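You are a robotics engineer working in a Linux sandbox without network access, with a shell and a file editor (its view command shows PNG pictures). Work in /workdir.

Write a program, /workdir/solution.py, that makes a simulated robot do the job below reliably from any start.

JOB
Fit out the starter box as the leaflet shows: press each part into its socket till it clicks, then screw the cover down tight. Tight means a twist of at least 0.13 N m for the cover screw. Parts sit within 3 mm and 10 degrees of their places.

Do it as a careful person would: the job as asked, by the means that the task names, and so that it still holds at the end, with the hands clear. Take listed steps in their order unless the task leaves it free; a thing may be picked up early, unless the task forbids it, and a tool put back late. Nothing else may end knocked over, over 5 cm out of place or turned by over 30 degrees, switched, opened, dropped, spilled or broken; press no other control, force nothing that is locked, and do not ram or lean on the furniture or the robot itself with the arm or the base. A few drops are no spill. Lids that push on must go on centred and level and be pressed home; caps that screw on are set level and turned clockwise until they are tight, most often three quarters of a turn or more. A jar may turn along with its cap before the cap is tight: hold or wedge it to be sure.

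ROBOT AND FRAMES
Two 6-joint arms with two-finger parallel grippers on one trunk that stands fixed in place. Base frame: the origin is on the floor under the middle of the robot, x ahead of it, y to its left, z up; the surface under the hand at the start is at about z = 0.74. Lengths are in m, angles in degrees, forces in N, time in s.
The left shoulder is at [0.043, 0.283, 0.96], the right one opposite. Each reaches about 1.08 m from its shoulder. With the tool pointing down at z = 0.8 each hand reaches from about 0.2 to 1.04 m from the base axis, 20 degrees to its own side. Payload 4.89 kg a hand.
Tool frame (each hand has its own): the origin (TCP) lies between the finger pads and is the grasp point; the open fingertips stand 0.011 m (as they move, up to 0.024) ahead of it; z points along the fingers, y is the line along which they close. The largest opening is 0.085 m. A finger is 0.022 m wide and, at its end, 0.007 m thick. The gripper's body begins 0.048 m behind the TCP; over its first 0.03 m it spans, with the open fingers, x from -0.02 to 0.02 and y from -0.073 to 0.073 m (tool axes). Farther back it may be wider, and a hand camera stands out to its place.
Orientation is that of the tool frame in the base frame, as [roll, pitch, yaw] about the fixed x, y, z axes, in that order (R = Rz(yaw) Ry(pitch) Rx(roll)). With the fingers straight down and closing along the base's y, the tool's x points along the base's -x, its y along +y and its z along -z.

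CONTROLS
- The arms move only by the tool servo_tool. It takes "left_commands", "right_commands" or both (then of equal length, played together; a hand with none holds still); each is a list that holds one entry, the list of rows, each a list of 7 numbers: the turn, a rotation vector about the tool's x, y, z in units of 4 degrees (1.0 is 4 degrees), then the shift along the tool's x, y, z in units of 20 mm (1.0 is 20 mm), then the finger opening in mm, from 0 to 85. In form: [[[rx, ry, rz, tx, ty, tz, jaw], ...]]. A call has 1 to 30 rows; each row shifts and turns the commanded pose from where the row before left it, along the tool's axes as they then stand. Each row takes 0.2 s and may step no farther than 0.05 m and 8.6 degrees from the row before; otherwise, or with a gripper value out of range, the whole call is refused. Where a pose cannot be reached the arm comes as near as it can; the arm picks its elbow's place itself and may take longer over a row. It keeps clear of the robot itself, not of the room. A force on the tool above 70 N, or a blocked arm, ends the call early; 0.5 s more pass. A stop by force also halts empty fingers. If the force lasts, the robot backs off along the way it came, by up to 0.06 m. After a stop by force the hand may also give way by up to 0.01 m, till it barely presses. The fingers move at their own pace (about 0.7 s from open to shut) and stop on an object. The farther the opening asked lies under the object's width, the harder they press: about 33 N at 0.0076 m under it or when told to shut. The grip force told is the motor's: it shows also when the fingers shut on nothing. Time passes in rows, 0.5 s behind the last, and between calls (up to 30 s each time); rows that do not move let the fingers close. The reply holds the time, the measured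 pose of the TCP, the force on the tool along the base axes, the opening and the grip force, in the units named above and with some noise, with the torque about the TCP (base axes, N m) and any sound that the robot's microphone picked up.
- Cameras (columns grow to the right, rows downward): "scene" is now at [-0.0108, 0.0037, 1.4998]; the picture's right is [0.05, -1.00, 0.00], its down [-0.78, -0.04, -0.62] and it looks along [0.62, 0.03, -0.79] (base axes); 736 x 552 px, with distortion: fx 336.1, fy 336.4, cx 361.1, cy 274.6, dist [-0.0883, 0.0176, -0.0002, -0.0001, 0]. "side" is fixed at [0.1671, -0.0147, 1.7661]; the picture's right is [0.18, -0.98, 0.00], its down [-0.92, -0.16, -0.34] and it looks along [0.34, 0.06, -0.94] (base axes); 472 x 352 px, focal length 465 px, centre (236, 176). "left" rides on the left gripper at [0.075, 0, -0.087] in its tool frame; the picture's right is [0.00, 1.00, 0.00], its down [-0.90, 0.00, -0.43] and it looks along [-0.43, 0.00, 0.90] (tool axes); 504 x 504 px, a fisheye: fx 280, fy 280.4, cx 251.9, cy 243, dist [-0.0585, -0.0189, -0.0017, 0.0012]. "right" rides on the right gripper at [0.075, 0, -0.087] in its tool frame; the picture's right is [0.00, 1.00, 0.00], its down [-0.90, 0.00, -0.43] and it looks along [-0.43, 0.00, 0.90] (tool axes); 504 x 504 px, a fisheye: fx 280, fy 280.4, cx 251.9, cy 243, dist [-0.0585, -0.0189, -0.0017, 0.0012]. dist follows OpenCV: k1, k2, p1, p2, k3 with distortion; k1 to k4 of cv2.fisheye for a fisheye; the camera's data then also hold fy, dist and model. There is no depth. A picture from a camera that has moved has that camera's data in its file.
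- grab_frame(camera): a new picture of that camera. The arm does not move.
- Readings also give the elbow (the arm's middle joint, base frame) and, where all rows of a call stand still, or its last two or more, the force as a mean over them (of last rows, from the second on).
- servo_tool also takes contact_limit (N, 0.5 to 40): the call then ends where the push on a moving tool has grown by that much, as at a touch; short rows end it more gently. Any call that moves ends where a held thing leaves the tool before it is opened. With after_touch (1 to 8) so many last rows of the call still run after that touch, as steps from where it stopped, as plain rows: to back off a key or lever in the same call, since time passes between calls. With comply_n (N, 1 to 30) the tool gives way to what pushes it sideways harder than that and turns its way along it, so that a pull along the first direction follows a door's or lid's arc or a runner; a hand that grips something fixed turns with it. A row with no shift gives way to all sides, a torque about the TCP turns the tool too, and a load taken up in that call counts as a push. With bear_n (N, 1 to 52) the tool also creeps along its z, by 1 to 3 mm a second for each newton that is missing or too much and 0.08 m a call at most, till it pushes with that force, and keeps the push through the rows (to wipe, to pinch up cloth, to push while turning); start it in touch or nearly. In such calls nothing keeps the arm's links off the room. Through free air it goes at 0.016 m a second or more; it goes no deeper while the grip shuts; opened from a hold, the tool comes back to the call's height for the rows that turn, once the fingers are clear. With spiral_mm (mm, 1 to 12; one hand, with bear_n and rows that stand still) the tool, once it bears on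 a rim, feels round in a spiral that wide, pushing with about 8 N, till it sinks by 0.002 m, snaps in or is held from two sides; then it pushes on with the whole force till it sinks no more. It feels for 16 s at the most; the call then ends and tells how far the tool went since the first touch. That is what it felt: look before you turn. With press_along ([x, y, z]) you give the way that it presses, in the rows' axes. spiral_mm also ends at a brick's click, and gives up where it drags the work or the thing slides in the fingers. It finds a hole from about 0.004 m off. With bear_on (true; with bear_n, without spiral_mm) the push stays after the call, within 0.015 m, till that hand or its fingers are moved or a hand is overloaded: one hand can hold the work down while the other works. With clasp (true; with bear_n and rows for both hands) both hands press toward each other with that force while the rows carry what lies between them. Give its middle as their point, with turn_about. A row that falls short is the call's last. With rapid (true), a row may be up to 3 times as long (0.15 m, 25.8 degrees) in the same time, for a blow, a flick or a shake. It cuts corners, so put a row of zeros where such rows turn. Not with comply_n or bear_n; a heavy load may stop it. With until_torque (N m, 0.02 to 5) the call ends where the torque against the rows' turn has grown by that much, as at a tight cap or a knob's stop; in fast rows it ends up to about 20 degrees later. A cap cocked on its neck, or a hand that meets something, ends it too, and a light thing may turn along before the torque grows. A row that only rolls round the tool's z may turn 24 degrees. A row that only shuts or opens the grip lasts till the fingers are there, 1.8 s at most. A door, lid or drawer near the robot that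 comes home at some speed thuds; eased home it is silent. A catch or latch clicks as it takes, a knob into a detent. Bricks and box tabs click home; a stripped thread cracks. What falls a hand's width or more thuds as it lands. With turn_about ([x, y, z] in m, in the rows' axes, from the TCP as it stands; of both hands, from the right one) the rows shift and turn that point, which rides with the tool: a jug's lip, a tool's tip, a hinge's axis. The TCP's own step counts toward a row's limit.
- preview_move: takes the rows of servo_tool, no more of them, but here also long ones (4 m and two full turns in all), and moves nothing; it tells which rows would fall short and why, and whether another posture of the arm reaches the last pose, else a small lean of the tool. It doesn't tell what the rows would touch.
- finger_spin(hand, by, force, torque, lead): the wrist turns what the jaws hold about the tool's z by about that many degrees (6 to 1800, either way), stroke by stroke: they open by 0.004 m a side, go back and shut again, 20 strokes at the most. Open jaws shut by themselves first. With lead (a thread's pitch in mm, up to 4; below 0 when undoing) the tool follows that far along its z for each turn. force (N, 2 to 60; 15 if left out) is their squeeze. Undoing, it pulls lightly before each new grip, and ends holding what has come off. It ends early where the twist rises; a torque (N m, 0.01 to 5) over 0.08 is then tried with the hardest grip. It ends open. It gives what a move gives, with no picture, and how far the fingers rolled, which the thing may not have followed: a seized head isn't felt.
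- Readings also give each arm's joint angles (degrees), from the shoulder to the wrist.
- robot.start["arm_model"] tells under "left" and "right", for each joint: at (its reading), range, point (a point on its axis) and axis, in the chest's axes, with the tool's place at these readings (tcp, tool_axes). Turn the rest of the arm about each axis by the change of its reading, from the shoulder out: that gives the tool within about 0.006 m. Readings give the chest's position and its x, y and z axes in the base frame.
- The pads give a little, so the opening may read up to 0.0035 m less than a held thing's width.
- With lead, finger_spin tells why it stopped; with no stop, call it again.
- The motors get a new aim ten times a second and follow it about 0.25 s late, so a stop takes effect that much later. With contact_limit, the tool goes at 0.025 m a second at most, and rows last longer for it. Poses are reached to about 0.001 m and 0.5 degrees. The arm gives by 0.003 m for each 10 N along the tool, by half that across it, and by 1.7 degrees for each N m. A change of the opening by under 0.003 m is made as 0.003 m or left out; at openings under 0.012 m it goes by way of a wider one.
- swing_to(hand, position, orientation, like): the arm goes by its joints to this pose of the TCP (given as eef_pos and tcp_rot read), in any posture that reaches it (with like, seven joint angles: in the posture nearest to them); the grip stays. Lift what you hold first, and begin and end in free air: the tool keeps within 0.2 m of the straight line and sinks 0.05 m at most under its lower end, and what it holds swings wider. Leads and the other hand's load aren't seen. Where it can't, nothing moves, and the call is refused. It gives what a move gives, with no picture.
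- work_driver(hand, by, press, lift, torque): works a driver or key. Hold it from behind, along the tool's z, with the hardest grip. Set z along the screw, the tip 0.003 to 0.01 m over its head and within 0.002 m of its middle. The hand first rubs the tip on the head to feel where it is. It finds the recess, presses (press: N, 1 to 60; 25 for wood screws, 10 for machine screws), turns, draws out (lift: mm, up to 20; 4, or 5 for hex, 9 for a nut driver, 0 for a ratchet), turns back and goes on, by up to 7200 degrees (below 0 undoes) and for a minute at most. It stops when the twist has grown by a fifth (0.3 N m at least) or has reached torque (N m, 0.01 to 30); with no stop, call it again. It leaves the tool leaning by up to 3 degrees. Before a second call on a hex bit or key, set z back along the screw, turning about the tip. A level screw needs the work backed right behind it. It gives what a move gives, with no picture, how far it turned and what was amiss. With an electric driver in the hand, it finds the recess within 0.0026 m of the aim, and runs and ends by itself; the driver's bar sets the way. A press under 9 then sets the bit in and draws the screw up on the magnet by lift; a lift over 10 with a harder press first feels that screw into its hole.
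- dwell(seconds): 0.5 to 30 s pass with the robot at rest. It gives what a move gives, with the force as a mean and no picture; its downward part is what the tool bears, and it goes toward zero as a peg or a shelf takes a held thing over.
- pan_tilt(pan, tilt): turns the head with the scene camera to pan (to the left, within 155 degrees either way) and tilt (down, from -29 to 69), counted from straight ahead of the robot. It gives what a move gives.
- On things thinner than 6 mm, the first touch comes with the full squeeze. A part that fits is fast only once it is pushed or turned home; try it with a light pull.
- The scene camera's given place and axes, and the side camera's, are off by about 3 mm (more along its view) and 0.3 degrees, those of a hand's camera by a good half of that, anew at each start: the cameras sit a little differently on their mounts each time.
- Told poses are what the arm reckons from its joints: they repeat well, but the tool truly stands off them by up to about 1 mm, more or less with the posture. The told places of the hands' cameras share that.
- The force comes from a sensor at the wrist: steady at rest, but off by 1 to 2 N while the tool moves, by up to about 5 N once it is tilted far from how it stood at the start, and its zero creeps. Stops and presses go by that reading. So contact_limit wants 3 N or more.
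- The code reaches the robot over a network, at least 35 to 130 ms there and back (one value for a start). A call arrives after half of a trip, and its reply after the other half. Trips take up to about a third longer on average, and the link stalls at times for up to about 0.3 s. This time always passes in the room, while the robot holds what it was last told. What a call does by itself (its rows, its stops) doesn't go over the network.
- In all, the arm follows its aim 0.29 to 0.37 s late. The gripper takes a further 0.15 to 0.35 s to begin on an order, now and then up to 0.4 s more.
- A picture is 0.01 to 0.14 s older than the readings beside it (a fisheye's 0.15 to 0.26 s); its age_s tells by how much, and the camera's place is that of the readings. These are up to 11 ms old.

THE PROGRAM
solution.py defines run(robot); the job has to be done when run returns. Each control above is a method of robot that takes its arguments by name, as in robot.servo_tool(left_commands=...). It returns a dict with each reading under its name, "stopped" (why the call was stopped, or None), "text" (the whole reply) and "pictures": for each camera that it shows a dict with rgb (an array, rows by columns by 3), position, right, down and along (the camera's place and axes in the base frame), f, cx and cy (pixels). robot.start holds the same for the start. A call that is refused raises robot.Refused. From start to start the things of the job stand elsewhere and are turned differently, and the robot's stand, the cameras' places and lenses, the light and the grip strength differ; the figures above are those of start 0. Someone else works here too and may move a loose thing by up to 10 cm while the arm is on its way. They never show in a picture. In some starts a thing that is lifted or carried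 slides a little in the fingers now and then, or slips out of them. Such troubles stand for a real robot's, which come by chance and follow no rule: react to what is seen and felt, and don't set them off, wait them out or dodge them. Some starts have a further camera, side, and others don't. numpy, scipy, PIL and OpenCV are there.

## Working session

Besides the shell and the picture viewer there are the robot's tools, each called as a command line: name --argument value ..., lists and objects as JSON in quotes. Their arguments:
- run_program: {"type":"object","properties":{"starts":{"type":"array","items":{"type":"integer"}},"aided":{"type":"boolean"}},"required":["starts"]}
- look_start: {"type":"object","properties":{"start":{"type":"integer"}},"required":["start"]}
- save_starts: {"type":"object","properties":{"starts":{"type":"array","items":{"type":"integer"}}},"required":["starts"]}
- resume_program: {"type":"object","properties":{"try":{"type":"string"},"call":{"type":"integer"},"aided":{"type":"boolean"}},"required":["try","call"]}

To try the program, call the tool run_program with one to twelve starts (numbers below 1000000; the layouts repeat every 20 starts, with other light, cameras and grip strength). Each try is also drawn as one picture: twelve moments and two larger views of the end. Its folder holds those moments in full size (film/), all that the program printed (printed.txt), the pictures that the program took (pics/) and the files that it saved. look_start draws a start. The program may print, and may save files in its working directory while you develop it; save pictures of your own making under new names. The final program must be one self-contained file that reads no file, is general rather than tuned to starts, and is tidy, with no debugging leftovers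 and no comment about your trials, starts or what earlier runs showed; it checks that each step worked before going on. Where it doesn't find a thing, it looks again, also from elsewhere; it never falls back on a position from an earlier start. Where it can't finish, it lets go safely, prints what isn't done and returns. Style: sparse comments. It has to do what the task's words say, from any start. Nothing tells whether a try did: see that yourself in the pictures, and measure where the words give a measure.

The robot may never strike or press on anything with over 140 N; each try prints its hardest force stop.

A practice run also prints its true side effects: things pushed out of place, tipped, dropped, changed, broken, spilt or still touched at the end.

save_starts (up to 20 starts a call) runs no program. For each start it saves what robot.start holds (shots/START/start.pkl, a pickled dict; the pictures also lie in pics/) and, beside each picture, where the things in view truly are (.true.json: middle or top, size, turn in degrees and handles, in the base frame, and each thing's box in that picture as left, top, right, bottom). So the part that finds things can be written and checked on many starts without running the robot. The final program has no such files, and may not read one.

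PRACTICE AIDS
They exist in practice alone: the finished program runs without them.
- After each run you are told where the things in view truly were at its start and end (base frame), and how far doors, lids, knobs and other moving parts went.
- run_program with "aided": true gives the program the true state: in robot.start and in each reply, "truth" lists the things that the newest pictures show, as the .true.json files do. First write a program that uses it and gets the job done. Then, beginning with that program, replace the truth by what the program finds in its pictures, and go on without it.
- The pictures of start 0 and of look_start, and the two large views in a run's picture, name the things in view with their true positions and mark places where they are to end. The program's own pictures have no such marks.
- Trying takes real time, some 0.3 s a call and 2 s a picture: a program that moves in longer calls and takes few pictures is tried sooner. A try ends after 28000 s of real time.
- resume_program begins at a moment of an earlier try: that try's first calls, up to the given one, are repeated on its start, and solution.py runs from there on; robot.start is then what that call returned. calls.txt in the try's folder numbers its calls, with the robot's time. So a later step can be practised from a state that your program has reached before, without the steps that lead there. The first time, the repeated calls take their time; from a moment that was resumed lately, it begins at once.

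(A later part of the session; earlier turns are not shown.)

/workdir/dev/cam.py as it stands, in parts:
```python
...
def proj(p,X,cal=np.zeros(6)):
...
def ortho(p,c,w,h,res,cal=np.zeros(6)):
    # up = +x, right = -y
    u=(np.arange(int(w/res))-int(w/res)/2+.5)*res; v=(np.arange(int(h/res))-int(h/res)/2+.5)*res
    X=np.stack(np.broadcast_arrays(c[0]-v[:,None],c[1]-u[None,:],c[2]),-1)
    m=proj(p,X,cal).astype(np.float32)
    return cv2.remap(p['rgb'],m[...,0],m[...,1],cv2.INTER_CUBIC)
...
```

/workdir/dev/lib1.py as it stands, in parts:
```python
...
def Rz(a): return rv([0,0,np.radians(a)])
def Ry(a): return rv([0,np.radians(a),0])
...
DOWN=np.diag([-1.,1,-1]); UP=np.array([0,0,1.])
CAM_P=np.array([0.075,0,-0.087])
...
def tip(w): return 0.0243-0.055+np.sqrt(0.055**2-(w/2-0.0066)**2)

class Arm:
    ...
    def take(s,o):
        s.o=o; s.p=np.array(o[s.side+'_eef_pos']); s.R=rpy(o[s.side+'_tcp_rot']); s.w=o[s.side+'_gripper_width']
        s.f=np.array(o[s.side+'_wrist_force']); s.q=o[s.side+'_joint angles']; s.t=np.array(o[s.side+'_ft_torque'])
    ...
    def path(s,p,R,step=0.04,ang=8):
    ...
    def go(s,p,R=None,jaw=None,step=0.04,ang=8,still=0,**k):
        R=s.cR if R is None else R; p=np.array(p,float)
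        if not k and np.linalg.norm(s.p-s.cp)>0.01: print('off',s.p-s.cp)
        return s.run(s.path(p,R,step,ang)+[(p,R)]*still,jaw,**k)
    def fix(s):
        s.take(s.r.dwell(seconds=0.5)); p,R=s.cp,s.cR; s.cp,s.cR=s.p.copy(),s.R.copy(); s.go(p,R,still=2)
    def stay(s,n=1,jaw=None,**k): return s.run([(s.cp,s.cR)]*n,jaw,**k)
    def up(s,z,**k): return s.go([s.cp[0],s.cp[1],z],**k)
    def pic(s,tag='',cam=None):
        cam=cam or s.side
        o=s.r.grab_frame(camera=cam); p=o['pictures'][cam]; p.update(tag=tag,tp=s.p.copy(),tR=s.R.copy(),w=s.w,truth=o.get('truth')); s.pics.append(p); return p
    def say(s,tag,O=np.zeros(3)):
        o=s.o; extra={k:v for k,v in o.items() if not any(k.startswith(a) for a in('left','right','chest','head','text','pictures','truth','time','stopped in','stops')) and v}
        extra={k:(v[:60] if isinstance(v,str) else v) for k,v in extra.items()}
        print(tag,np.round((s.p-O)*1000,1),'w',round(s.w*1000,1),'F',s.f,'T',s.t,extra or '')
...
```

View /workdir/tmp/a.png

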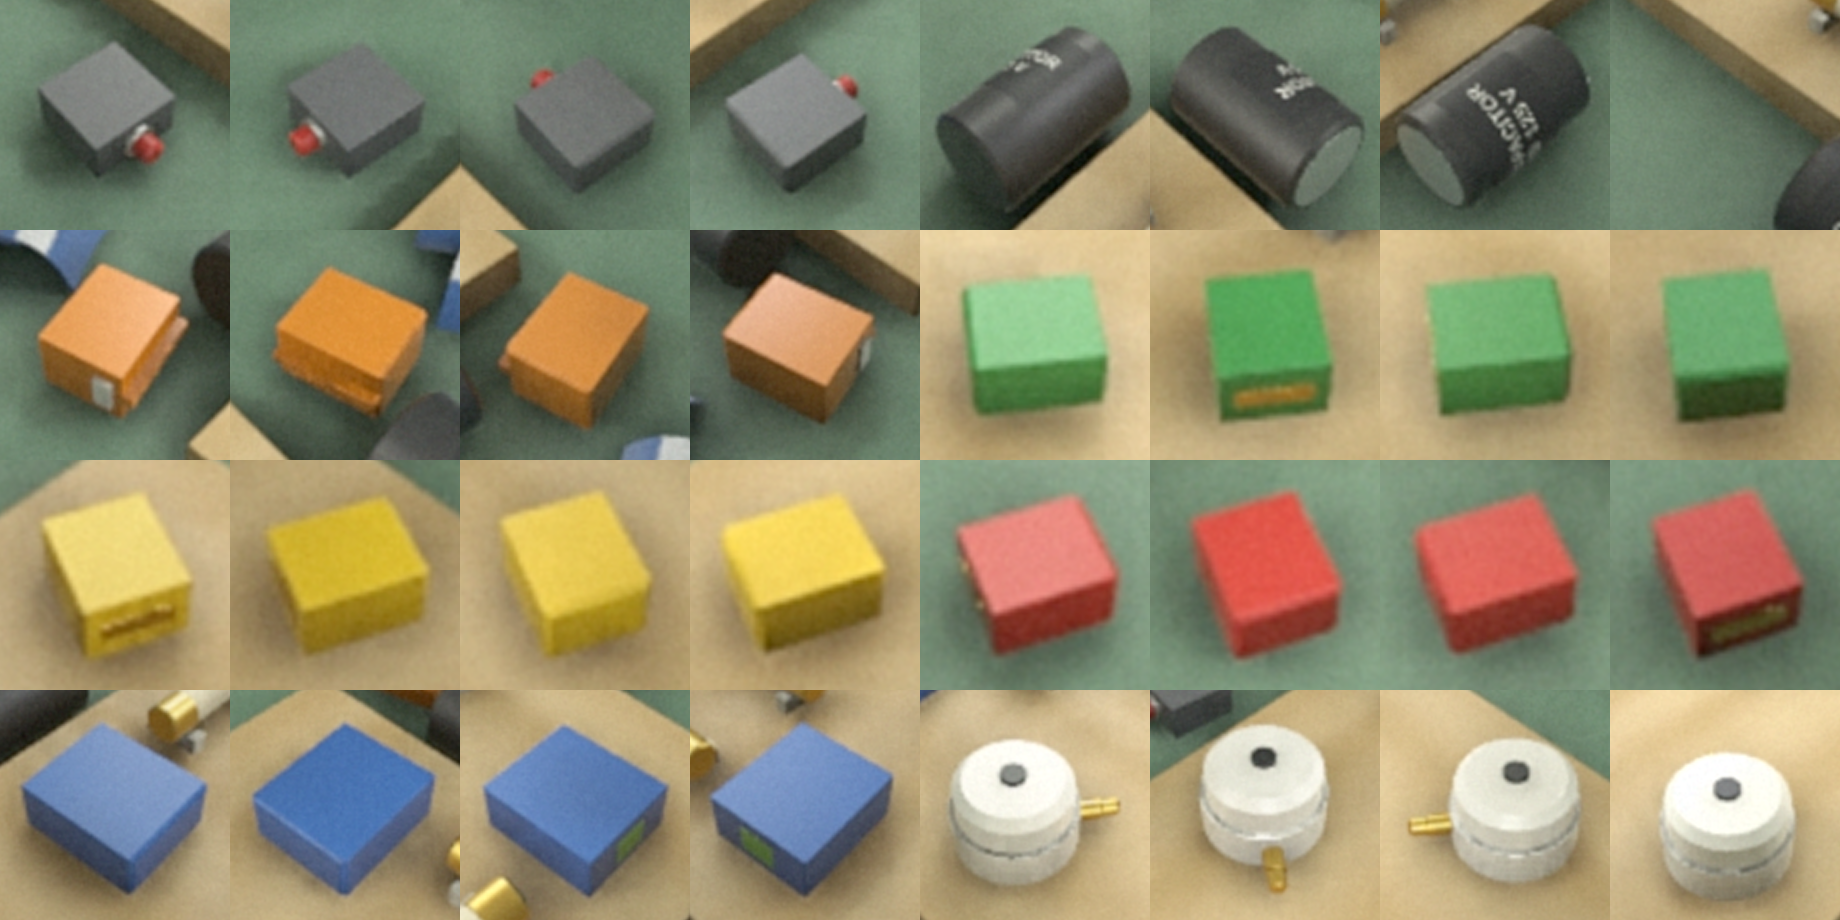

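View /workdir/tmp/b.png

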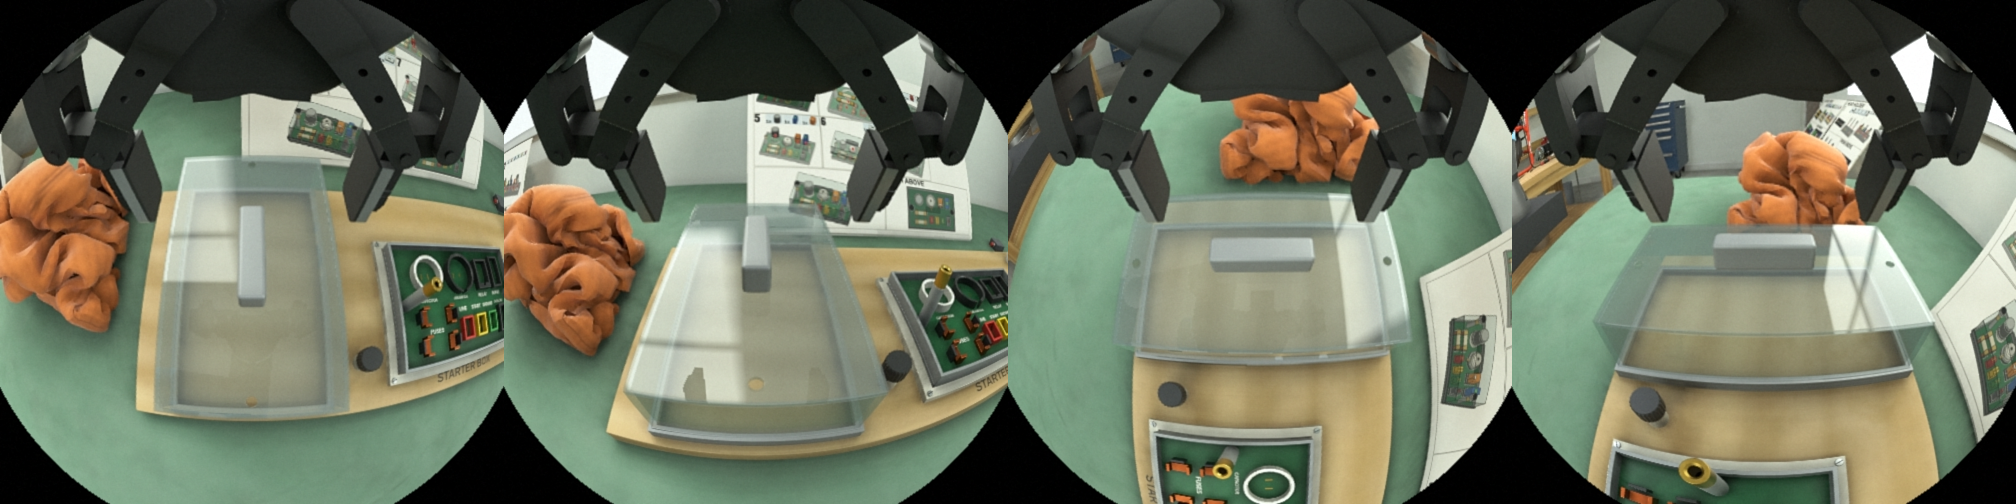

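```bash
cd /workdir
cat > dev/ba2.py <<'E'
import sys; sys.path.insert(0,'dev')
from cam import *
import pickle
from scipy.optimize import least_squares
P0=pickle.load(open('runs/003_start2/e2.pkl','rb'))[:12]; cal0=np.load('tmp/cal2.npy')
_,L,T=pickle.load(open('runs/007_start2/e5.pkl','rb')); P=L[7:]
O=np.array([0.595,-0.005,0.757])
pts=O+np.array([[-28.5,57.9,12.4],[-8.9,10.1,12.4],[-8.9,-18.8,12.3],[-9,-46.1,12.3],[4.2,-37.5,12.3],[4.2,-73.8,12.3],[2,63.4,12.2],[4.3,10.2,12.3],[-81.6,33.4,.5],[-81.1,-30.5,.5],[0,96,72],[-34,10,20],[-34,-18,20]])/1000
g=lambda im: cv2.cvtColor(im,cv2.COLOR_RGB2GRAY).astype(np.float32)
res=0.0002; cal=np.zeros(6); obs=[]
for j,X in enumerate(pts):
    w,h=(0.02,0.007) if j<10 else ((0.014,0.014) if j==10 else (0.022,0.028))
    tm=np.median([g(ortho(p,X,w,h,res,cal0)) for p in P0],0).astype(np.float32)
    for i,p in enumerate(P):
        r=cv2.matchTemplate(g(ortho(p,X,w+.008,h+.008,res,cal)),tm,cv2.TM_CCOEFF_NORMED); _,mx,_,(u,v)=cv2.minMaxLoc(r)
        if mx>0.7: obs.append((i,j,proj(p,X+[-(v-(r.shape[0]-1)/2)*res,-(u-(r.shape[1]-1)/2)*res,0],cal)))
f=lambda x: np.concatenate([proj(P[i],pts[j]+x[6:],x[:6])-uv for i,j,uv in obs]+[x[:3]/0.01,x[6:]/0.005])
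s=least_squares(f,np.zeros(9),loss='soft_l1',f_scale=0.4,x_scale=1e-3); cal=s.x[:6]
print(len(obs),np.round(s.x*1000,2),np.median(abs(s.fun)))
np.save('tmp/cal2L.npy',cal)
C=np.array([0.62,0.24,0.757])+s.x[6:]
def med(x,y,z,w,h,res,idx=range(7)):
    return np.array([ortho(L[i],C+np.array([x,y,z])/1000,w/1000,h/1000,res/1000,cal) for i in idx]).astype(np.float32)
for n,x,y,w,h in [('handle',0,0,30,80),('hole',-96,0,14,14),('hole',96,0,14,14),('rim',0,-66,14,100),('rim',-111,0,100,14),('top',-108,-62,20,20)]:
    zs=np.arange(-2,90,1.); sc=[]
    for z in zs:
        m=med(x,y,z,w,h,0.3).mean(0); sc.append((cv2.Sobel(m,-1,1,0)**2+cv2.Sobel(m,-1,0,1)**2).mean())
    sc=np.array(sc); k=sorted([i for i in range(1,len(sc)-1) if sc[i]>sc[i-1] and sc[i]>sc[i+1]],key=lambda i:-sc[i])[:3]
    print(n,[(float(zs[i]),int(sc[i])) for i in k])
def side(p,ax,off,u0,u1,z0,z1,res=0.2):
    u=np.arange(u0,u1,res); v=np.arange(z1,z0,-res); X=np.zeros((len(v),len(u),3)); X[...,ax]=u[None]; X[...,2]=v[:,None]; X[...,1-ax]=off
    m=proj(p,C+X/1000,cal).astype(np.float32); im=cv2.remap(p['rgb'],m[...,0],m[...,1],cv2.INTER_CUBIC).copy()
    for a in range(int(u0),int(u1),10):
        for b in range(0,int(z1),10): cv2.circle(im,(int((a-u0)/res),int((z1-b)/res)),1,(255,0,0),-1)
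    return im
a=side(L[4],0,-68.5,-120,40,-10,90); b=side(L[4],0,-7,-50,50,-10,90)
tops=[]
for z in (6,62,82):
    im=np.median(med(-60,-20,z,110,125,0.25),0).astype(np.uint8).copy()
    for x in range(-120,1,10):
        for y in range(-70,31,10): cv2.circle(im,(int((35-y)/.25),int((2.5-x)/.25)),1,(255,0,0),-1)
    tops.append(im)
t=np.hstack(tops)[:,:1300]
cv2.imwrite('tmp/a.png',np.vstack([np.hstack([a,b]),t])[...,::-1])
E
python3 dev/ba2.py
```

```text
39 [-0.45  1.24  0.13 -0.91  5.75  0.88  0.62  0.38  0.08] 0.12194782501057488
handle [(81.0, 307), (87.0, 110), (71.0, 91)]
hole [(61.0, 220), (39.0, 79), (52.0, 62)]
hole [(60.0, 494), (79.0, 149), (86.0, 136)]
rim [(10.0, 164), (86.0, 142), (78.0, 125)]
rim [(11.0, 201), (23.0, 96), (64.0, 86)]
top [(9.0, 233), (81.0, 209), (60.0, 170)]
```

View /workdir/tmp/a.png

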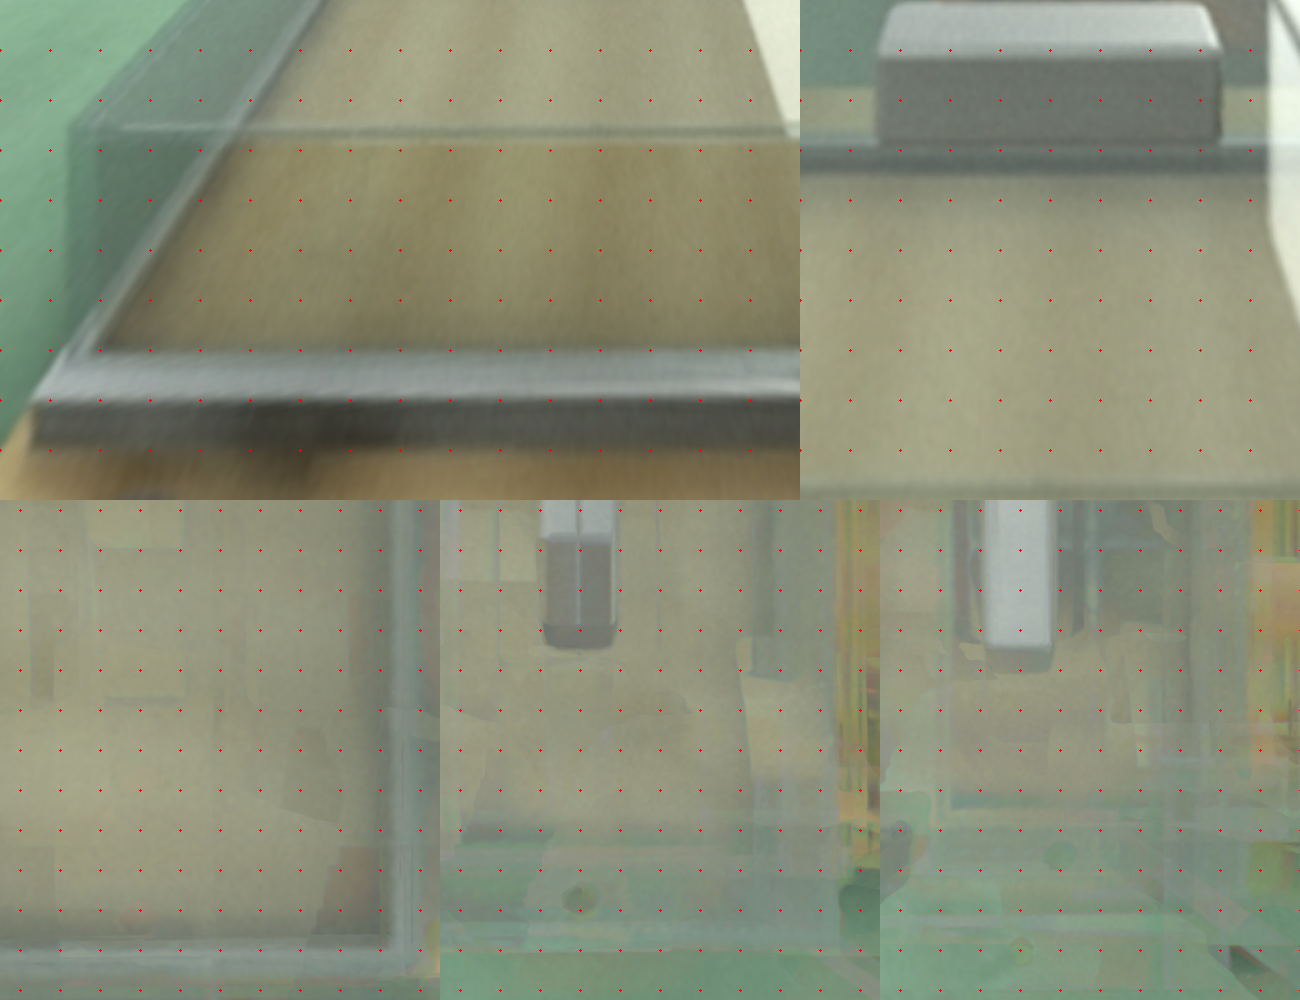

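```bash
cd /workdir
cat > dev/e6.py <<'E'
def run(robot):
    A=Arm(robot,'right'); L=Arm(robot,'left')
    T={t['name']:t for t in robot.start['truth']}
    O=np.array(T['starter base']['centre']); O[2]=0.757
    def loc(x,y,z): return O+np.array([x,y,z])/1000
    def truth(A,n):
        p=A.pic(n); print('   ',[(np.round((np.array(t['centre'])-O)*1000).tolist(),t['yaw'],t['tilt']) for t in p['truth'] if t['name'] in (n,'starter base')])
    def pick(A,c,R,w,tz,z=0.88):
        A.go([c[0],c[1],z],R,jaw=w+14); A.go([c[0],c[1],tz+tip(w/1000)+0.01],still=1); A.fix(); A.up(tz+tip(w/1000),step=0.01,still=1); A.stay(2,jaw=0); A.say('grip',O); A.up(z,step=0.02); A.say('lifted',O)
        assert abs(A.w*1000-w)<4
    def txt(o): print([l for l in o['text'].split('\n') if not l.startswith(('left_','right_','chest','head','left joints','right joints'))])
    pick(L,loc(25,245,0),DOWN,18,0.757+0.065,0.757+0.089+0.09)
    truth(L,'starter cover')
    L.go(loc(1,1,89+90),Rz(-90)@DOWN,step=0.03,ang=6); L.go(loc(1,1,89+26),step=0.02,still=1); L.fix(); L.say('over',O); truth(L,'starter cover')
    L.go(loc(1,1,89+8),step=0.002,contact_limit=5); L.say('touch',O); truth(L,'starter cover')
    o=L.stay(3,bear_n=15,spiral_mm=3); L.say('spiral',O); txt(o); truth(L,'starter cover')
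    for i in range(6):
        L.up(L.cp[2]-0.0015,still=1); L.say('  push',O)
    L.cp=L.p.copy(); L.stay(1,jaw=30); L.up(0.93,still=1); truth(L,'starter cover')
    for B,y,ys,yaw in ((L,97,147,0),(A,-97,-155,0)):
        pick(B,loc(-47,ys,0),DOWN,22,0.757+0.019,0.90)
        B.stay(2); truth(B,'cover screw')
        B.go(loc(0,y,143)); B.go(loc(0,y,74+19-2+24+4),still=1); B.fix(); B.say('over',O); truth(B,'cover screw')
        B.go(loc(0,y,74+24),step=0.002,contact_limit=4); B.say('touch',O); truth(B,'cover screw')
        for i in range(4):
            o=robot.finger_spin(hand=B.side,by=360 if i<2 else 1800,force=15,torque=0.18,lead=1.0); B.take(o); B.say('spin',O); txt(o); truth(B,'cover screw')
            if o['stopped']: break
        B.cp,B.cR=B.p.copy(),B.R.copy(); B.jaw=30; B.up(0.95); B.go(loc(0,y*3,250),DOWN)
    pickle.dump((A.pics,L.pics),open('e6.pkl','wb'))
E
cat dev/lib1.py dev/e6.py > solution.py
```

```text
(no output)
```

run_program --starts '[2]' --aided true

```text
start 2: the program crashed; ended at 47 s after 33 calls; force stops 1, the hardest at 70 N; side effects: none; picture: runs/008_start2/film.png
truly, at the start (base frame, m): starter cover middle [0.62, 0.24, 0.798], turned 0.0 degrees; start capacitor middle [0.606, -0.378, 0.757], turned 180.0 degrees; air switch middle [0.695, -0.211, 0.771], turned -127.0 degrees; start relay middle [0.727, -0.394, 0.751], turned 135.0 degrees; surge module middle [0.68, -0.309, 0.766], turned 121.0 degrees; overload breaker middle [0.778, -0.239, 0.748], turned 84.0 degrees; red jumper middle [0.455, -0.353, 0.747], turned 156.0 degrees; yellow jumper middle [0.543, -0.323, 0.764], turned -123.0 degrees; green jumper middle [0.587, -0.223, 0.764], turned -44.0 degrees; cartridge fuse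 middle [0.62, -0.267, 0.768], turned 0.0 degrees; cartridge fuse middle [0.62, -0.321, 0.768], turned 0.0 degrees; cover screw middle [0.548, 0.142, 0.772], turned -90.0 degrees; cover screw middle [0.548, -0.16, 0.772], turned -90.0 degrees; starter base middle [0.595, -0.005, 0.793], turned -90.0 degrees; starter kit board middle [0.62, -0.005, 0.755], turned -90.0 degrees; shop towel middle [0.696, -0.532, 0.756], its own corners [[0.722, -0.554, 0.741], [0.756, -0.465, 0.772], [0.716, -0.425, 0.741], [0.598, -0.639, 0.741]], 27% lying open
truly, at the end (base frame, m): starter cover middle [0.594, -0.006, 0.812], turned -90.0 degrees; start capacitor middle [0.606, -0.378, 0.757], turned 180.0 degrees; air switch middle [0.695, -0.211, 0.771], turned -127.0 degrees; start relay middle [0.727, -0.394, 0.751], turned 135.0 degrees; surge module middle [0.68, -0.309, 0.766], turned 131.0 degrees; overload breaker middle [0.778, -0.239, 0.748], turned 84.0 degrees; red jumper middle [0.455, -0.353, 0.747], turned 156.0 degrees; yellow jumper middle [0.543, -0.323, 0.764], turned -124.0 degrees; green jumper middle [0.587, -0.223, 0.764], turned -49.0 degrees; cartridge fuse middle [0.62, -0.267, 0.768], turned 0.0 degrees; cartridge fuse middle [0.62, -0.321, 0.768], turned 0.0 degrees; cover screw middle [0.548, 0.141, 0.772], turned -90.0 degrees; cover screw middle [0.548, -0.16, 0.772], turned -90.0 degrees; starter base middle [0.595, -0.005, 0.793], turned -90.0 degrees; starter kit board middle [0.62, -0.005, 0.755], turned -90.0 degrees; starter box leaflet middle [0.894, 0.044, 0.873], turned -90.0 degrees
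grip [ 25.  245.   89.1] w 17.9 F [0.2 0.3 1. ] T [ 0.03 -0.31 -0.05] 
lifted [ 25.3 244.9 179.4] w 17.9 F [-0.3  0.1 -2.4] T [-0.04 -0.05 -0.04] 
    [([25.0, 245.0, 131.0], 0.0, 0), ([0.0, 0.0, 36.0], -90.0, 0)]
over [  0.6   0.6 114.5] w 17.9 F [ 0.1 -1.2 -1.6] T [-0.05  0.02  0.  ] 
    [([0.0, 1.0, 60.0], -90.0, 1), ([0.0, 0.0, 36.0], -90.0, 0)]
touch [  1.3   0.8 110.4] w 17.9 F [ 0.5 -1.2 -1.3] T [ 0.03  0.04 -0.03] {'stopped': 'stopped in row 6 (left hand): the force on the tool changed '}
    [([1.0, 1.0, 55.0], -90.0, 0), ([0.0, 0.0, 36.0], -90.0, 0)]
spiral [ -0.7  -0.6 109.3] w 17.9 F [ 0.5  0.5 -1.4] T [ 0.01 -0.1   0.09] {'stopped': 'stopped in row 3 (left hand): it sank and bears again, or is', 'the left tool went since the first touch': [-0.0018, -0.0015, -0.0002]}
['time: 26.8', 'the left tool went since the first touch: [-0.0018, -0.0015, -0.0002]', 'stopped in row 3 (left hand): it sank and bears again, or is held from two sides; the commanded pose is now the measured one']
    [([-1.0, -1.0, 55.0], -90.0, 0), ([0.0, 0.0, 36.0], -90.0, 0)]
  push [ -0.6  -0.6 109.3] w 17.9 F [-0.5  1.6  3.4] T [-0.33  0.07  0.15] 
  push [ -0.6  -0.6 109.3] w 17.9 F [-1.1  1.4  4.9] T [-0.35 -0.19  0.08] 
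  push [ -0.6  -0.6 109.3] w 17.9 F [-2.   2.2  9.3] T [-0.33 -0.14  0.08] 
  push [ -0.6  -0.6 109.2] w 17.9 F [-2.4  2.3 11.3] T [-0.3  -0.12  0.11] 
  push [ -0.6  -0.6 109.2] w 17.9 F [-3.3  3.2 15.7] T [-0.29 -0.08  0.1 ] 
  push [ -0.6  -0.6 109.2] w 17.9 F [-4.3  3.4 18.8] T [-0.01  0.12  0.16] 
    [([-1.0, -1.0, 55.0], -90.0, 0), ([0.0, 0.0, 36.0], -90.0, 0)]
grip [-44.3 151.   52.4] w 0.0 F [-3.4 10.7 23.3] T [ 0.31  0.1  -0.06] 
lifted [-45.1 147.1  88.4] w 0.0 F [-0.7  0.1  0.8] T [-0.04 -0.08 -0.05] {'stopped': 'stopped in row 3 (left hand): the held thing left the tool; '}
Traceback (most recent call last):
  File "solution.py", line 89, in run
    pick(B,loc(-47,ys,0),DOWN,22,0.757+0.019,0.90)
    ~~~~^^^^^^^^^^^^^^^^^^^^^^^^^^^^^^^^^^^^^^^^^^
  File "solution.py", line 78, in pick
    assert abs(A.w*1000-w)<4
           ^^^^^^^^^^^^^^^^^
AssertionError
```

```bash
cd /workdir; cut -c1-420 runs/008_start2/printed.txt | head -42
```

```text
grip [ 25.  245.   89.1] w 17.9 F [0.2 0.3 1. ] T [ 0.03 -0.31 -0.05] 
lifted [ 25.3 244.9 179.4] w 17.9 F [-0.3  0.1 -2.4] T [-0.04 -0.05 -0.04] 
    [([25.0, 245.0, 131.0], 0.0, 0), ([0.0, 0.0, 36.0], -90.0, 0)]
over [  0.6   0.6 114.5] w 17.9 F [ 0.1 -1.2 -1.6] T [-0.05  0.02  0.  ] 
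    [([0.0, 1.0, 60.0], -90.0, 1), ([0.0, 0.0, 36.0], -90.0, 0)]
touch [  1.3   0.8 110.4] w 17.9 F [ 0.5 -1.2 -1.3] T [ 0.03  0.04 -0.03] {'stopped': 'stopped in row 6 (left hand): the force on the tool changed '}
    [([1.0, 1.0, 55.0], -90.0, 0), ([0.0, 0.0, 36.0], -90.0, 0)]
spiral [ -0.7  -0.6 109.3] w 17.9 F [ 0.5  0.5 -1.4] T [ 0.01 -0.1   0.09] {'stopped': 'stopped in row 3 (left hand): it sank and bears again, or is', 'the left tool went since the first touch': [-0.0018, -0.0015, -0.0002]}
['time: 26.8', 'the left tool went since the first touch: [-0.0018, -0.0015, -0.0002]', 'stopped in row 3 (left hand): it sank and bears again, or is held from two sides; the commanded pose is now the measured one']
    [([-1.0, -1.0, 55.0], -90.0, 0), ([0.0, 0.0, 36.0], -90.0, 0)]
  push [ -0.6  -0.6 109.3] w 17.9 F [-0.5  1.6  3.4] T [-0.33  0.07  0.15] 
  push [ -0.6  -0.6 109.3] w 17.9 F [-1.1  1.4  4.9] T [-0.35 -0.19  0.08] 
  push [ -0.6  -0.6 109.3] w 17.9 F [-2.   2.2  9.3] T [-0.33 -0.14  0.08] 
  push [ -0.6  -0.6 109.2] w 17.9 F [-2.4  2.3 11.3] T [-0.3  -0.12  0.11] 
  push [ -0.6  -0.6 109.2] w 17.9 F [-3.3  3.2 15.7] T [-0.29 -0.08  0.1 ] 
  push [ -0.6  -0.6 109.2] w 17.9 F [-4.3  3.4 18.8] T [-0.01  0.12  0.16] 
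    [([-1.0, -1.0, 55.0], -90.0, 0), ([0.0, 0.0, 36.0], -90.0, 0)]
grip [-44.3 151.   52.4] w 0.0 F [-3.4 10.7 23.3] T [ 0.31  0.1  -0.06] 
lifted [-45.1 147.1  88.4] w 0.0 F [-0.7  0.1  0.8] T [-0.04 -0.08 -0.05] {'stopped': 'stopped in row 3 (left hand): the held thing left the tool; '}
Traceback (most recent call last):
  File "solution.py", line 89, in run
    pick(B,loc(-47,ys,0),DOWN,22,0.757+0.019,0.90)
    ~~~~^^^^^^^^^^^^^^^^^^^^^^^^^^^^^^^^^^^^^^^^^^
  File "solution.py", line 78, in pick
    assert abs(A.w*1000-w)<4
           ^^^^^^^^^^^^^^^^^
AssertionError
```

```bash
cd /workdir
sed -i 's/pick(B,loc(-47,ys,0),DOWN,22/pick(B,loc(-47,ys,0),Rz(yaw)@DOWN,22/; s/((L,97,147,0),(A,-97,-155,0))/((L,97,147,-90),(A,-97,-155,90))/; s/for i in range(6):/for i in range(0):/; s/B.go(loc(0,y,74+19-2+24+4)/B.go(loc(0,y,76+19-2+24+4)/' dev/e6.py; cat dev/lib1.py dev/e6.py > solution.py
```

```text
(no output)
```

run_program --starts '[2]' --aided true

```text
start 2: the program ran to its end; ended at 403 s after 72 calls; force stops 0; side effects: none; picture: runs/009_start2/film.png
truly, at the start (base frame, m): starter cover middle [0.62, 0.24, 0.798], turned 0.0 degrees; start capacitor middle [0.606, -0.378, 0.757], turned 180.0 degrees; air switch middle [0.695, -0.211, 0.771], turned -127.0 degrees; start relay middle [0.727, -0.394, 0.751], turned 135.0 degrees; surge module middle [0.68, -0.309, 0.766], turned 121.0 degrees; overload breaker middle [0.778, -0.239, 0.748], turned 84.0 degrees; red jumper middle [0.455, -0.353, 0.747], turned 156.0 degrees; yellow jumper middle [0.543, -0.323, 0.764], turned -123.0 degrees; green jumper middle [0.587, -0.223, 0.764], turned -44.0 degrees; cartridge fuse middle [0.62, -0.267, 0.768], turned 0.0 degrees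; cartridge fuse middle [0.62, -0.321, 0.768], turned 0.0 degrees; cover screw middle [0.548, 0.142, 0.772], turned -90.0 degrees; cover screw middle [0.548, -0.16, 0.772], turned -90.0 degrees; starter base middle [0.595, -0.005, 0.793], turned -90.0 degrees; starter kit board middle [0.62, -0.005, 0.755], turned -90.0 degrees; shop towel middle [0.696, -0.532, 0.756], its own corners [[0.722, -0.554, 0.741], [0.756, -0.465, 0.772], [0.716, -0.425, 0.741], [0.598, -0.639, 0.741]], 27% lying open
truly, at the end (base frame, m): starter cover middle [0.594, -0.005, 0.812], turned -90.0 degrees; start capacitor middle [0.606, -0.378, 0.757], turned 180.0 degrees; air switch middle [0.695, -0.211, 0.771], turned -127.0 degrees; start relay middle [0.727, -0.394, 0.751], turned 135.0 degrees; surge module middle [0.68, -0.309, 0.766], turned 131.0 degrees; overload breaker middle [0.778, -0.239, 0.748], turned 84.0 degrees; red jumper middle [0.455, -0.353, 0.747], turned 156.0 degrees; yellow jumper middle [0.543, -0.323, 0.764], turned -124.0 degrees; green jumper middle [0.587, -0.223, 0.764], turned -49.0 degrees; cartridge fuse middle [0.62, -0.267, 0.768], turned 0.0 degrees; cartridge fuse middle [0.62, -0.321, 0.768], turned 0.0 degrees; cover screw middle [0.595, 0.093, 0.834], turned -117.0 degrees; cover screw middle [0.595, -0.103, 0.834], turned -122.0 degrees; crumpled work shirt middle [0.679, 0.482, 0.786], its own corners (two of the hem, then the upper outer ends) [[0.636, 0.384, 0.742], [0.654, 0.415, 0.741], [0.718, 0.385, 0.771], [0.704, 0.386, 0.744]], the middle of its top edge [0.7, 0.54, 0.819], 13% lying open; shop towel middle [0.696, -0.532, 0.756], its own corners [[0.722, -0.554, 0.741], [0.756, -0.465, 0.772], [0.716, -0.425, 0.741], [0.598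, -0.639, 0.741]], 27% lying open; starter base middle [0.595, -0.005, 0.793], turned -90.0 degrees
] {'fingers rolled': 980.0, 'strokes': 6}
['time: 170.1', 'fingers rolled: 980.0', 'strokes: 6']
    [([0.0, 99.0, 78.0], 13.0, 0), ([-47.0, -155.0, 15.0], -90.0, 0), ([0.0, 1.0, 36.0], -90.0, 0)]
spin [  0.2  98.  106.5] w 32.5 F [-0.5  0.5  0.9] T [-0.08 -0.08 -0.03] {'stopped': 'the twist at the wrist rose to the torque asked for', 'fingers rolled': 486.0, 'strokes': 5}
['time: 216.9', 'fingers rolled: 486.0', 'strokes: 5', 'stopped: the twist at the wrist rose to the torque asked for']
    [([0.0, 99.0, 77.0], -117.0, 0), ([-47.0, -155.0, 15.0], -90.0, 0), ([0.0, 1.0, 36.0], -90.0, 0)]
grip [ -46.8 -154.9   43.7] w 22.1 F [ 0.4 -0.1  1.1] T [0.   0.05 0.01] 
lifted [ -47.6 -154.8  143.9] w 22.1 F [ 1.  -0.9  0.6] T [ 0.12  0.16 -0.02] 
    [([0.0, 99.0, 77.0], -117.0, 0), ([-47.0, -155.0, 116.0], -90.0, 1), ([0.0, 1.0, 36.0], -90.0, 0)]
over [  0.  -97.1 120.9] w 22.1 F [ 1.3 -0.1  0.4] T [-0.01  0.18 -0.01] 
    [([0.0, 99.0, 77.0], -117.0, 0), ([0.0, -97.0, 93.0], -90.0, 1), ([0.0, 1.0, 36.0], -90.0, 0)]
touch [ -0.2 -97.3 110.5] w 22.1 F [ 1.2 -0.2  1. ] T [-0.02  0.23  0.  ] {'stopped': 'stopped in row 7 (right hand): the force on the tool changed'}
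    [([0.0, 99.0, 77.0], -117.0, 0), ([0.0, -97.0, 82.0], -90.0, 0), ([0.0, 1.0, 36.0], -90.0, 0)]
spin [ -0.2 -97.2 109.6] w 32.5 F [ 1.1 -0.4  0.8] T [0.04 0.15 0.01] {'fingers rolled': 360.0, 'strokes': 3}
['time: 261.6', 'fingers rolled: 360.0', 'strokes: 3']
    [([0.0, 99.0, 77.0], -117.0, 0), ([0.0, -97.0, 81.0], -89.0, 0), ([0.0, 1.0, 36.0], -90.0, 0)]
spin [-1.000e-01 -9.730e+01  1.094e+02] w 32.5 F [ 0.8  0.3 -0.3] T [-0.06  0.13 -0.01] {'fingers rolled': 360.0, 'strokes': 3}
['time: 289.5', 'fingers rolled: 360.0', 'strokes: 3']
    [([0.0, 99.0, 77.0], -117.0, 0), ([0.0, -97.0, 81.0], -89.0, 0), ([0.0, 1.0, 36.0], -90.0, 0)]
spin [ -0.5 -97.9 107.7] w 32.5 F [ 0.8 -0.1  0.4] T [-0.01  0.12 -0.01] {'fingers rolled': 940.0, 'strokes': 6}
['time: 352.7', 'fingers rolled: 940.0', 'strokes: 6']
    [([0.0, 98.0, 77.0], -117.0, 0), ([0.0, -98.0, 79.0], 50.0, 0), ([0.0, 0.0, 36.0], -90.0, 0)]
spin [-1.000e-01 -9.830e+01  1.068e+02] w 32.5 F [ 0.7  0.1 -0.3] T [-0.03  0.1   0.  ] {'stopped': 'the twist at the wrist rose to the torque asked for', 'fingers rolled': 486.0, 'strokes': 5}
['time: 399.5', 'fingers rolled: 486.0', 'strokes: 5', 'stopped: the twist at the wrist rose to the torque asked for']
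    [([0.0, 98.0, 77.0], -117.0, 0), ([0.0, -98.0, 77.0], -122.0, 0), ([0.0, 0.0, 36.0], -90.0, 0)]
```

```bash
cd /workdir; cut -c1-420 runs/009_start2/printed.txt | tail -n +12 | head -24
```

```text
grip [-46.3 147.3  43.2] w 22.1 F [-0.6  0.1  0.1] T [-0.02 -0.09 -0.02] 
lifted [-46.9 147.5 143.4] w 22.1 F [-0.2 -0.3  0.1] T [ 0.05 -0.03 -0.02] 
    [([-47.0, 147.0, 116.0], -90.0, 0), ([-47.0, -155.0, 15.0], -90.0, 0), ([0.0, 0.0, 36.0], -90.0, 0)]
over [  0.   96.9 120.6] w 22.1 F [-0.4 -0.1  1. ] T [-0.01 -0.06 -0.01] 
    [([0.0, 97.0, 93.0], -89.0, 1), ([-47.0, -155.0, 15.0], -90.0, 0), ([0.0, 0.0, 36.0], -90.0, 0)]
touch [  0.2  97.7 110. ] w 22.1 F [0.6 0.5 0. ] T [0.04 0.05 0.02] {'stopped': 'stopped in row 7 (left hand): the force on the tool changed '}
    [([0.0, 98.0, 82.0], -89.0, 0), ([-47.0, -155.0, 15.0], -90.0, 0), ([0.0, 0.0, 36.0], -90.0, 0)]
spin [ -0.2  98.7 109.5] w 32.5 F [-0.4  0.1  0.5] T [-0.01 -0.06 -0.02] {'fingers rolled': 360.0, 'strokes': 3}
['time: 76.2', 'fingers rolled: 360.0', 'strokes: 3']
    [([0.0, 98.0, 81.0], -89.0, 0), ([-47.0, -155.0, 15.0], -90.0, 0), ([0.0, 0.0, 36.0], -90.0, 0)]
spin [ -0.2  98.2 108.7] w 32.5 F [-0.4  0.5 -0.6] T [-0.08 -0.08  0.  ] {'fingers rolled': 360.0, 'strokes': 3}
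['time: 104.5', 'fingers rolled: 360.0', 'strokes: 3']
    [([0.0, 98.0, 81.0], -88.0, 0), ([-47.0, -155.0, 15.0], -90.0, 0), ([0.0, 0.0, 36.0], -90.0, 0)]
spin [  0.   98.4 106.6] w 32.5 F [-0.3 -0.1  0.9] T [ 0.   -0.02 -0.04] {'fingers rolled': 980.0, 'strokes': 6}
['time: 170.1', 'fingers rolled: 980.0', 'strokes: 6']
    [([0.0, 99.0, 78.0], 13.0, 0), ([-47.0, -155.0, 15.0], -90.0, 0), ([0.0, 1.0, 36.0], -90.0, 0)]
spin [  0.2  98.  106.5] w 32.5 F [-0.5  0.5  0.9] T [-0.08 -0.08 -0.03] {'stopped': 'the twist at the wrist rose to the torque asked for', 'fingers rolled': 486.0, 'strokes': 5}
['time: 216.9', 'fingers rolled: 486.0', 'strokes: 5', 'stopped: the twist at the wrist rose to the torque asked for']
    [([0.0, 99.0, 77.0], -117.0, 0), ([-47.0, -155.0, 15.0], -90.0, 0), ([0.0, 1.0, 36.0], -90.0, 0)]
grip [ -46.8 -154.9   43.7] w 22.1 F [ 0.4 -0.1  1.1] T [0.   0.05 0.01] 
lifted [ -47.6 -154.8  143.9] w 22.1 F [ 1.  -0.9  0.6] T [ 0.12  0.16 -0.02] 
    [([0.0, 99.0, 77.0], -117.0, 0), ([-47.0, -155.0, 116.0], -90.0, 1), ([0.0, 1.0, 36.0], -90.0, 0)]
over [  0.  -97.1 120.9] w 22.1 F [ 1.3 -0.1  0.4] T [-0.01  0.18 -0.01] 
    [([0.0, 99.0, 77.0], -117.0, 0), ([0.0, -97.0, 93.0], -90.0, 1), ([0.0, 1.0, 36.0], -90.0, 0)]
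```

```bash
cd /workdir
cat > dev/e7.py <<'E'
def run(robot):
    A=Arm(robot,'right'); L=Arm(robot,'left')
    T={t['name']:t for t in robot.start['truth']}
    O=np.array(T['starter cover']['centre'])-[0.025,0.245,0] if 'starter base' not in T else np.array(T['starter base']['centre']); O[2]=0.757
    def loc(x,y,z): return O+np.array([x,y,z])/1000
    def shot(A,tag,c,yaw,tilt=0):
        R=Rz(yaw)@DOWN@Ry(tilt); A.go(loc(*c)-R@CAM_P,R,still=3); A.pic(tag)
    shot(L,'cover',(-70,245,250),0); shot(L,'cover',(25,330,250),-90); shot(L,'cover',(25,150,250),90)
    shot(L,'base',(0,-30,190),90); shot(L,'base',(-110,0,170),0,-20); shot(L,'base',(0,40,190),-90); shot(L,'base',(0,0,190),0,25)
    L.go([0.38,O[1]+0.4,1.05],DOWN)
    shot(A,'base',(0,-30,190),90); shot(A,'base',(-110,0,170),0,-20); shot(A,'base',(0,40,190),-90); shot(A,'base',(0,0,190),0,25)
    for c,yaw in (((25,0,250),-90),((90,-60,250),0),((-110,-60,250),0),((-110,-330,250),0),((90,-330,250),0),((25,-400,250),90),((25,-200,250),90)): shot(A,'survey',c,yaw)
    A.go([0.36,-0.42,1.05],DOWN,still=2); A.pic('scene','scene')
    pickle.dump((A.pics,L.pics,robot.start),open('e7.pkl','wb'))
E
cat dev/lib1.py dev/e7.py > solution.py
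```

```text
(no output)
```

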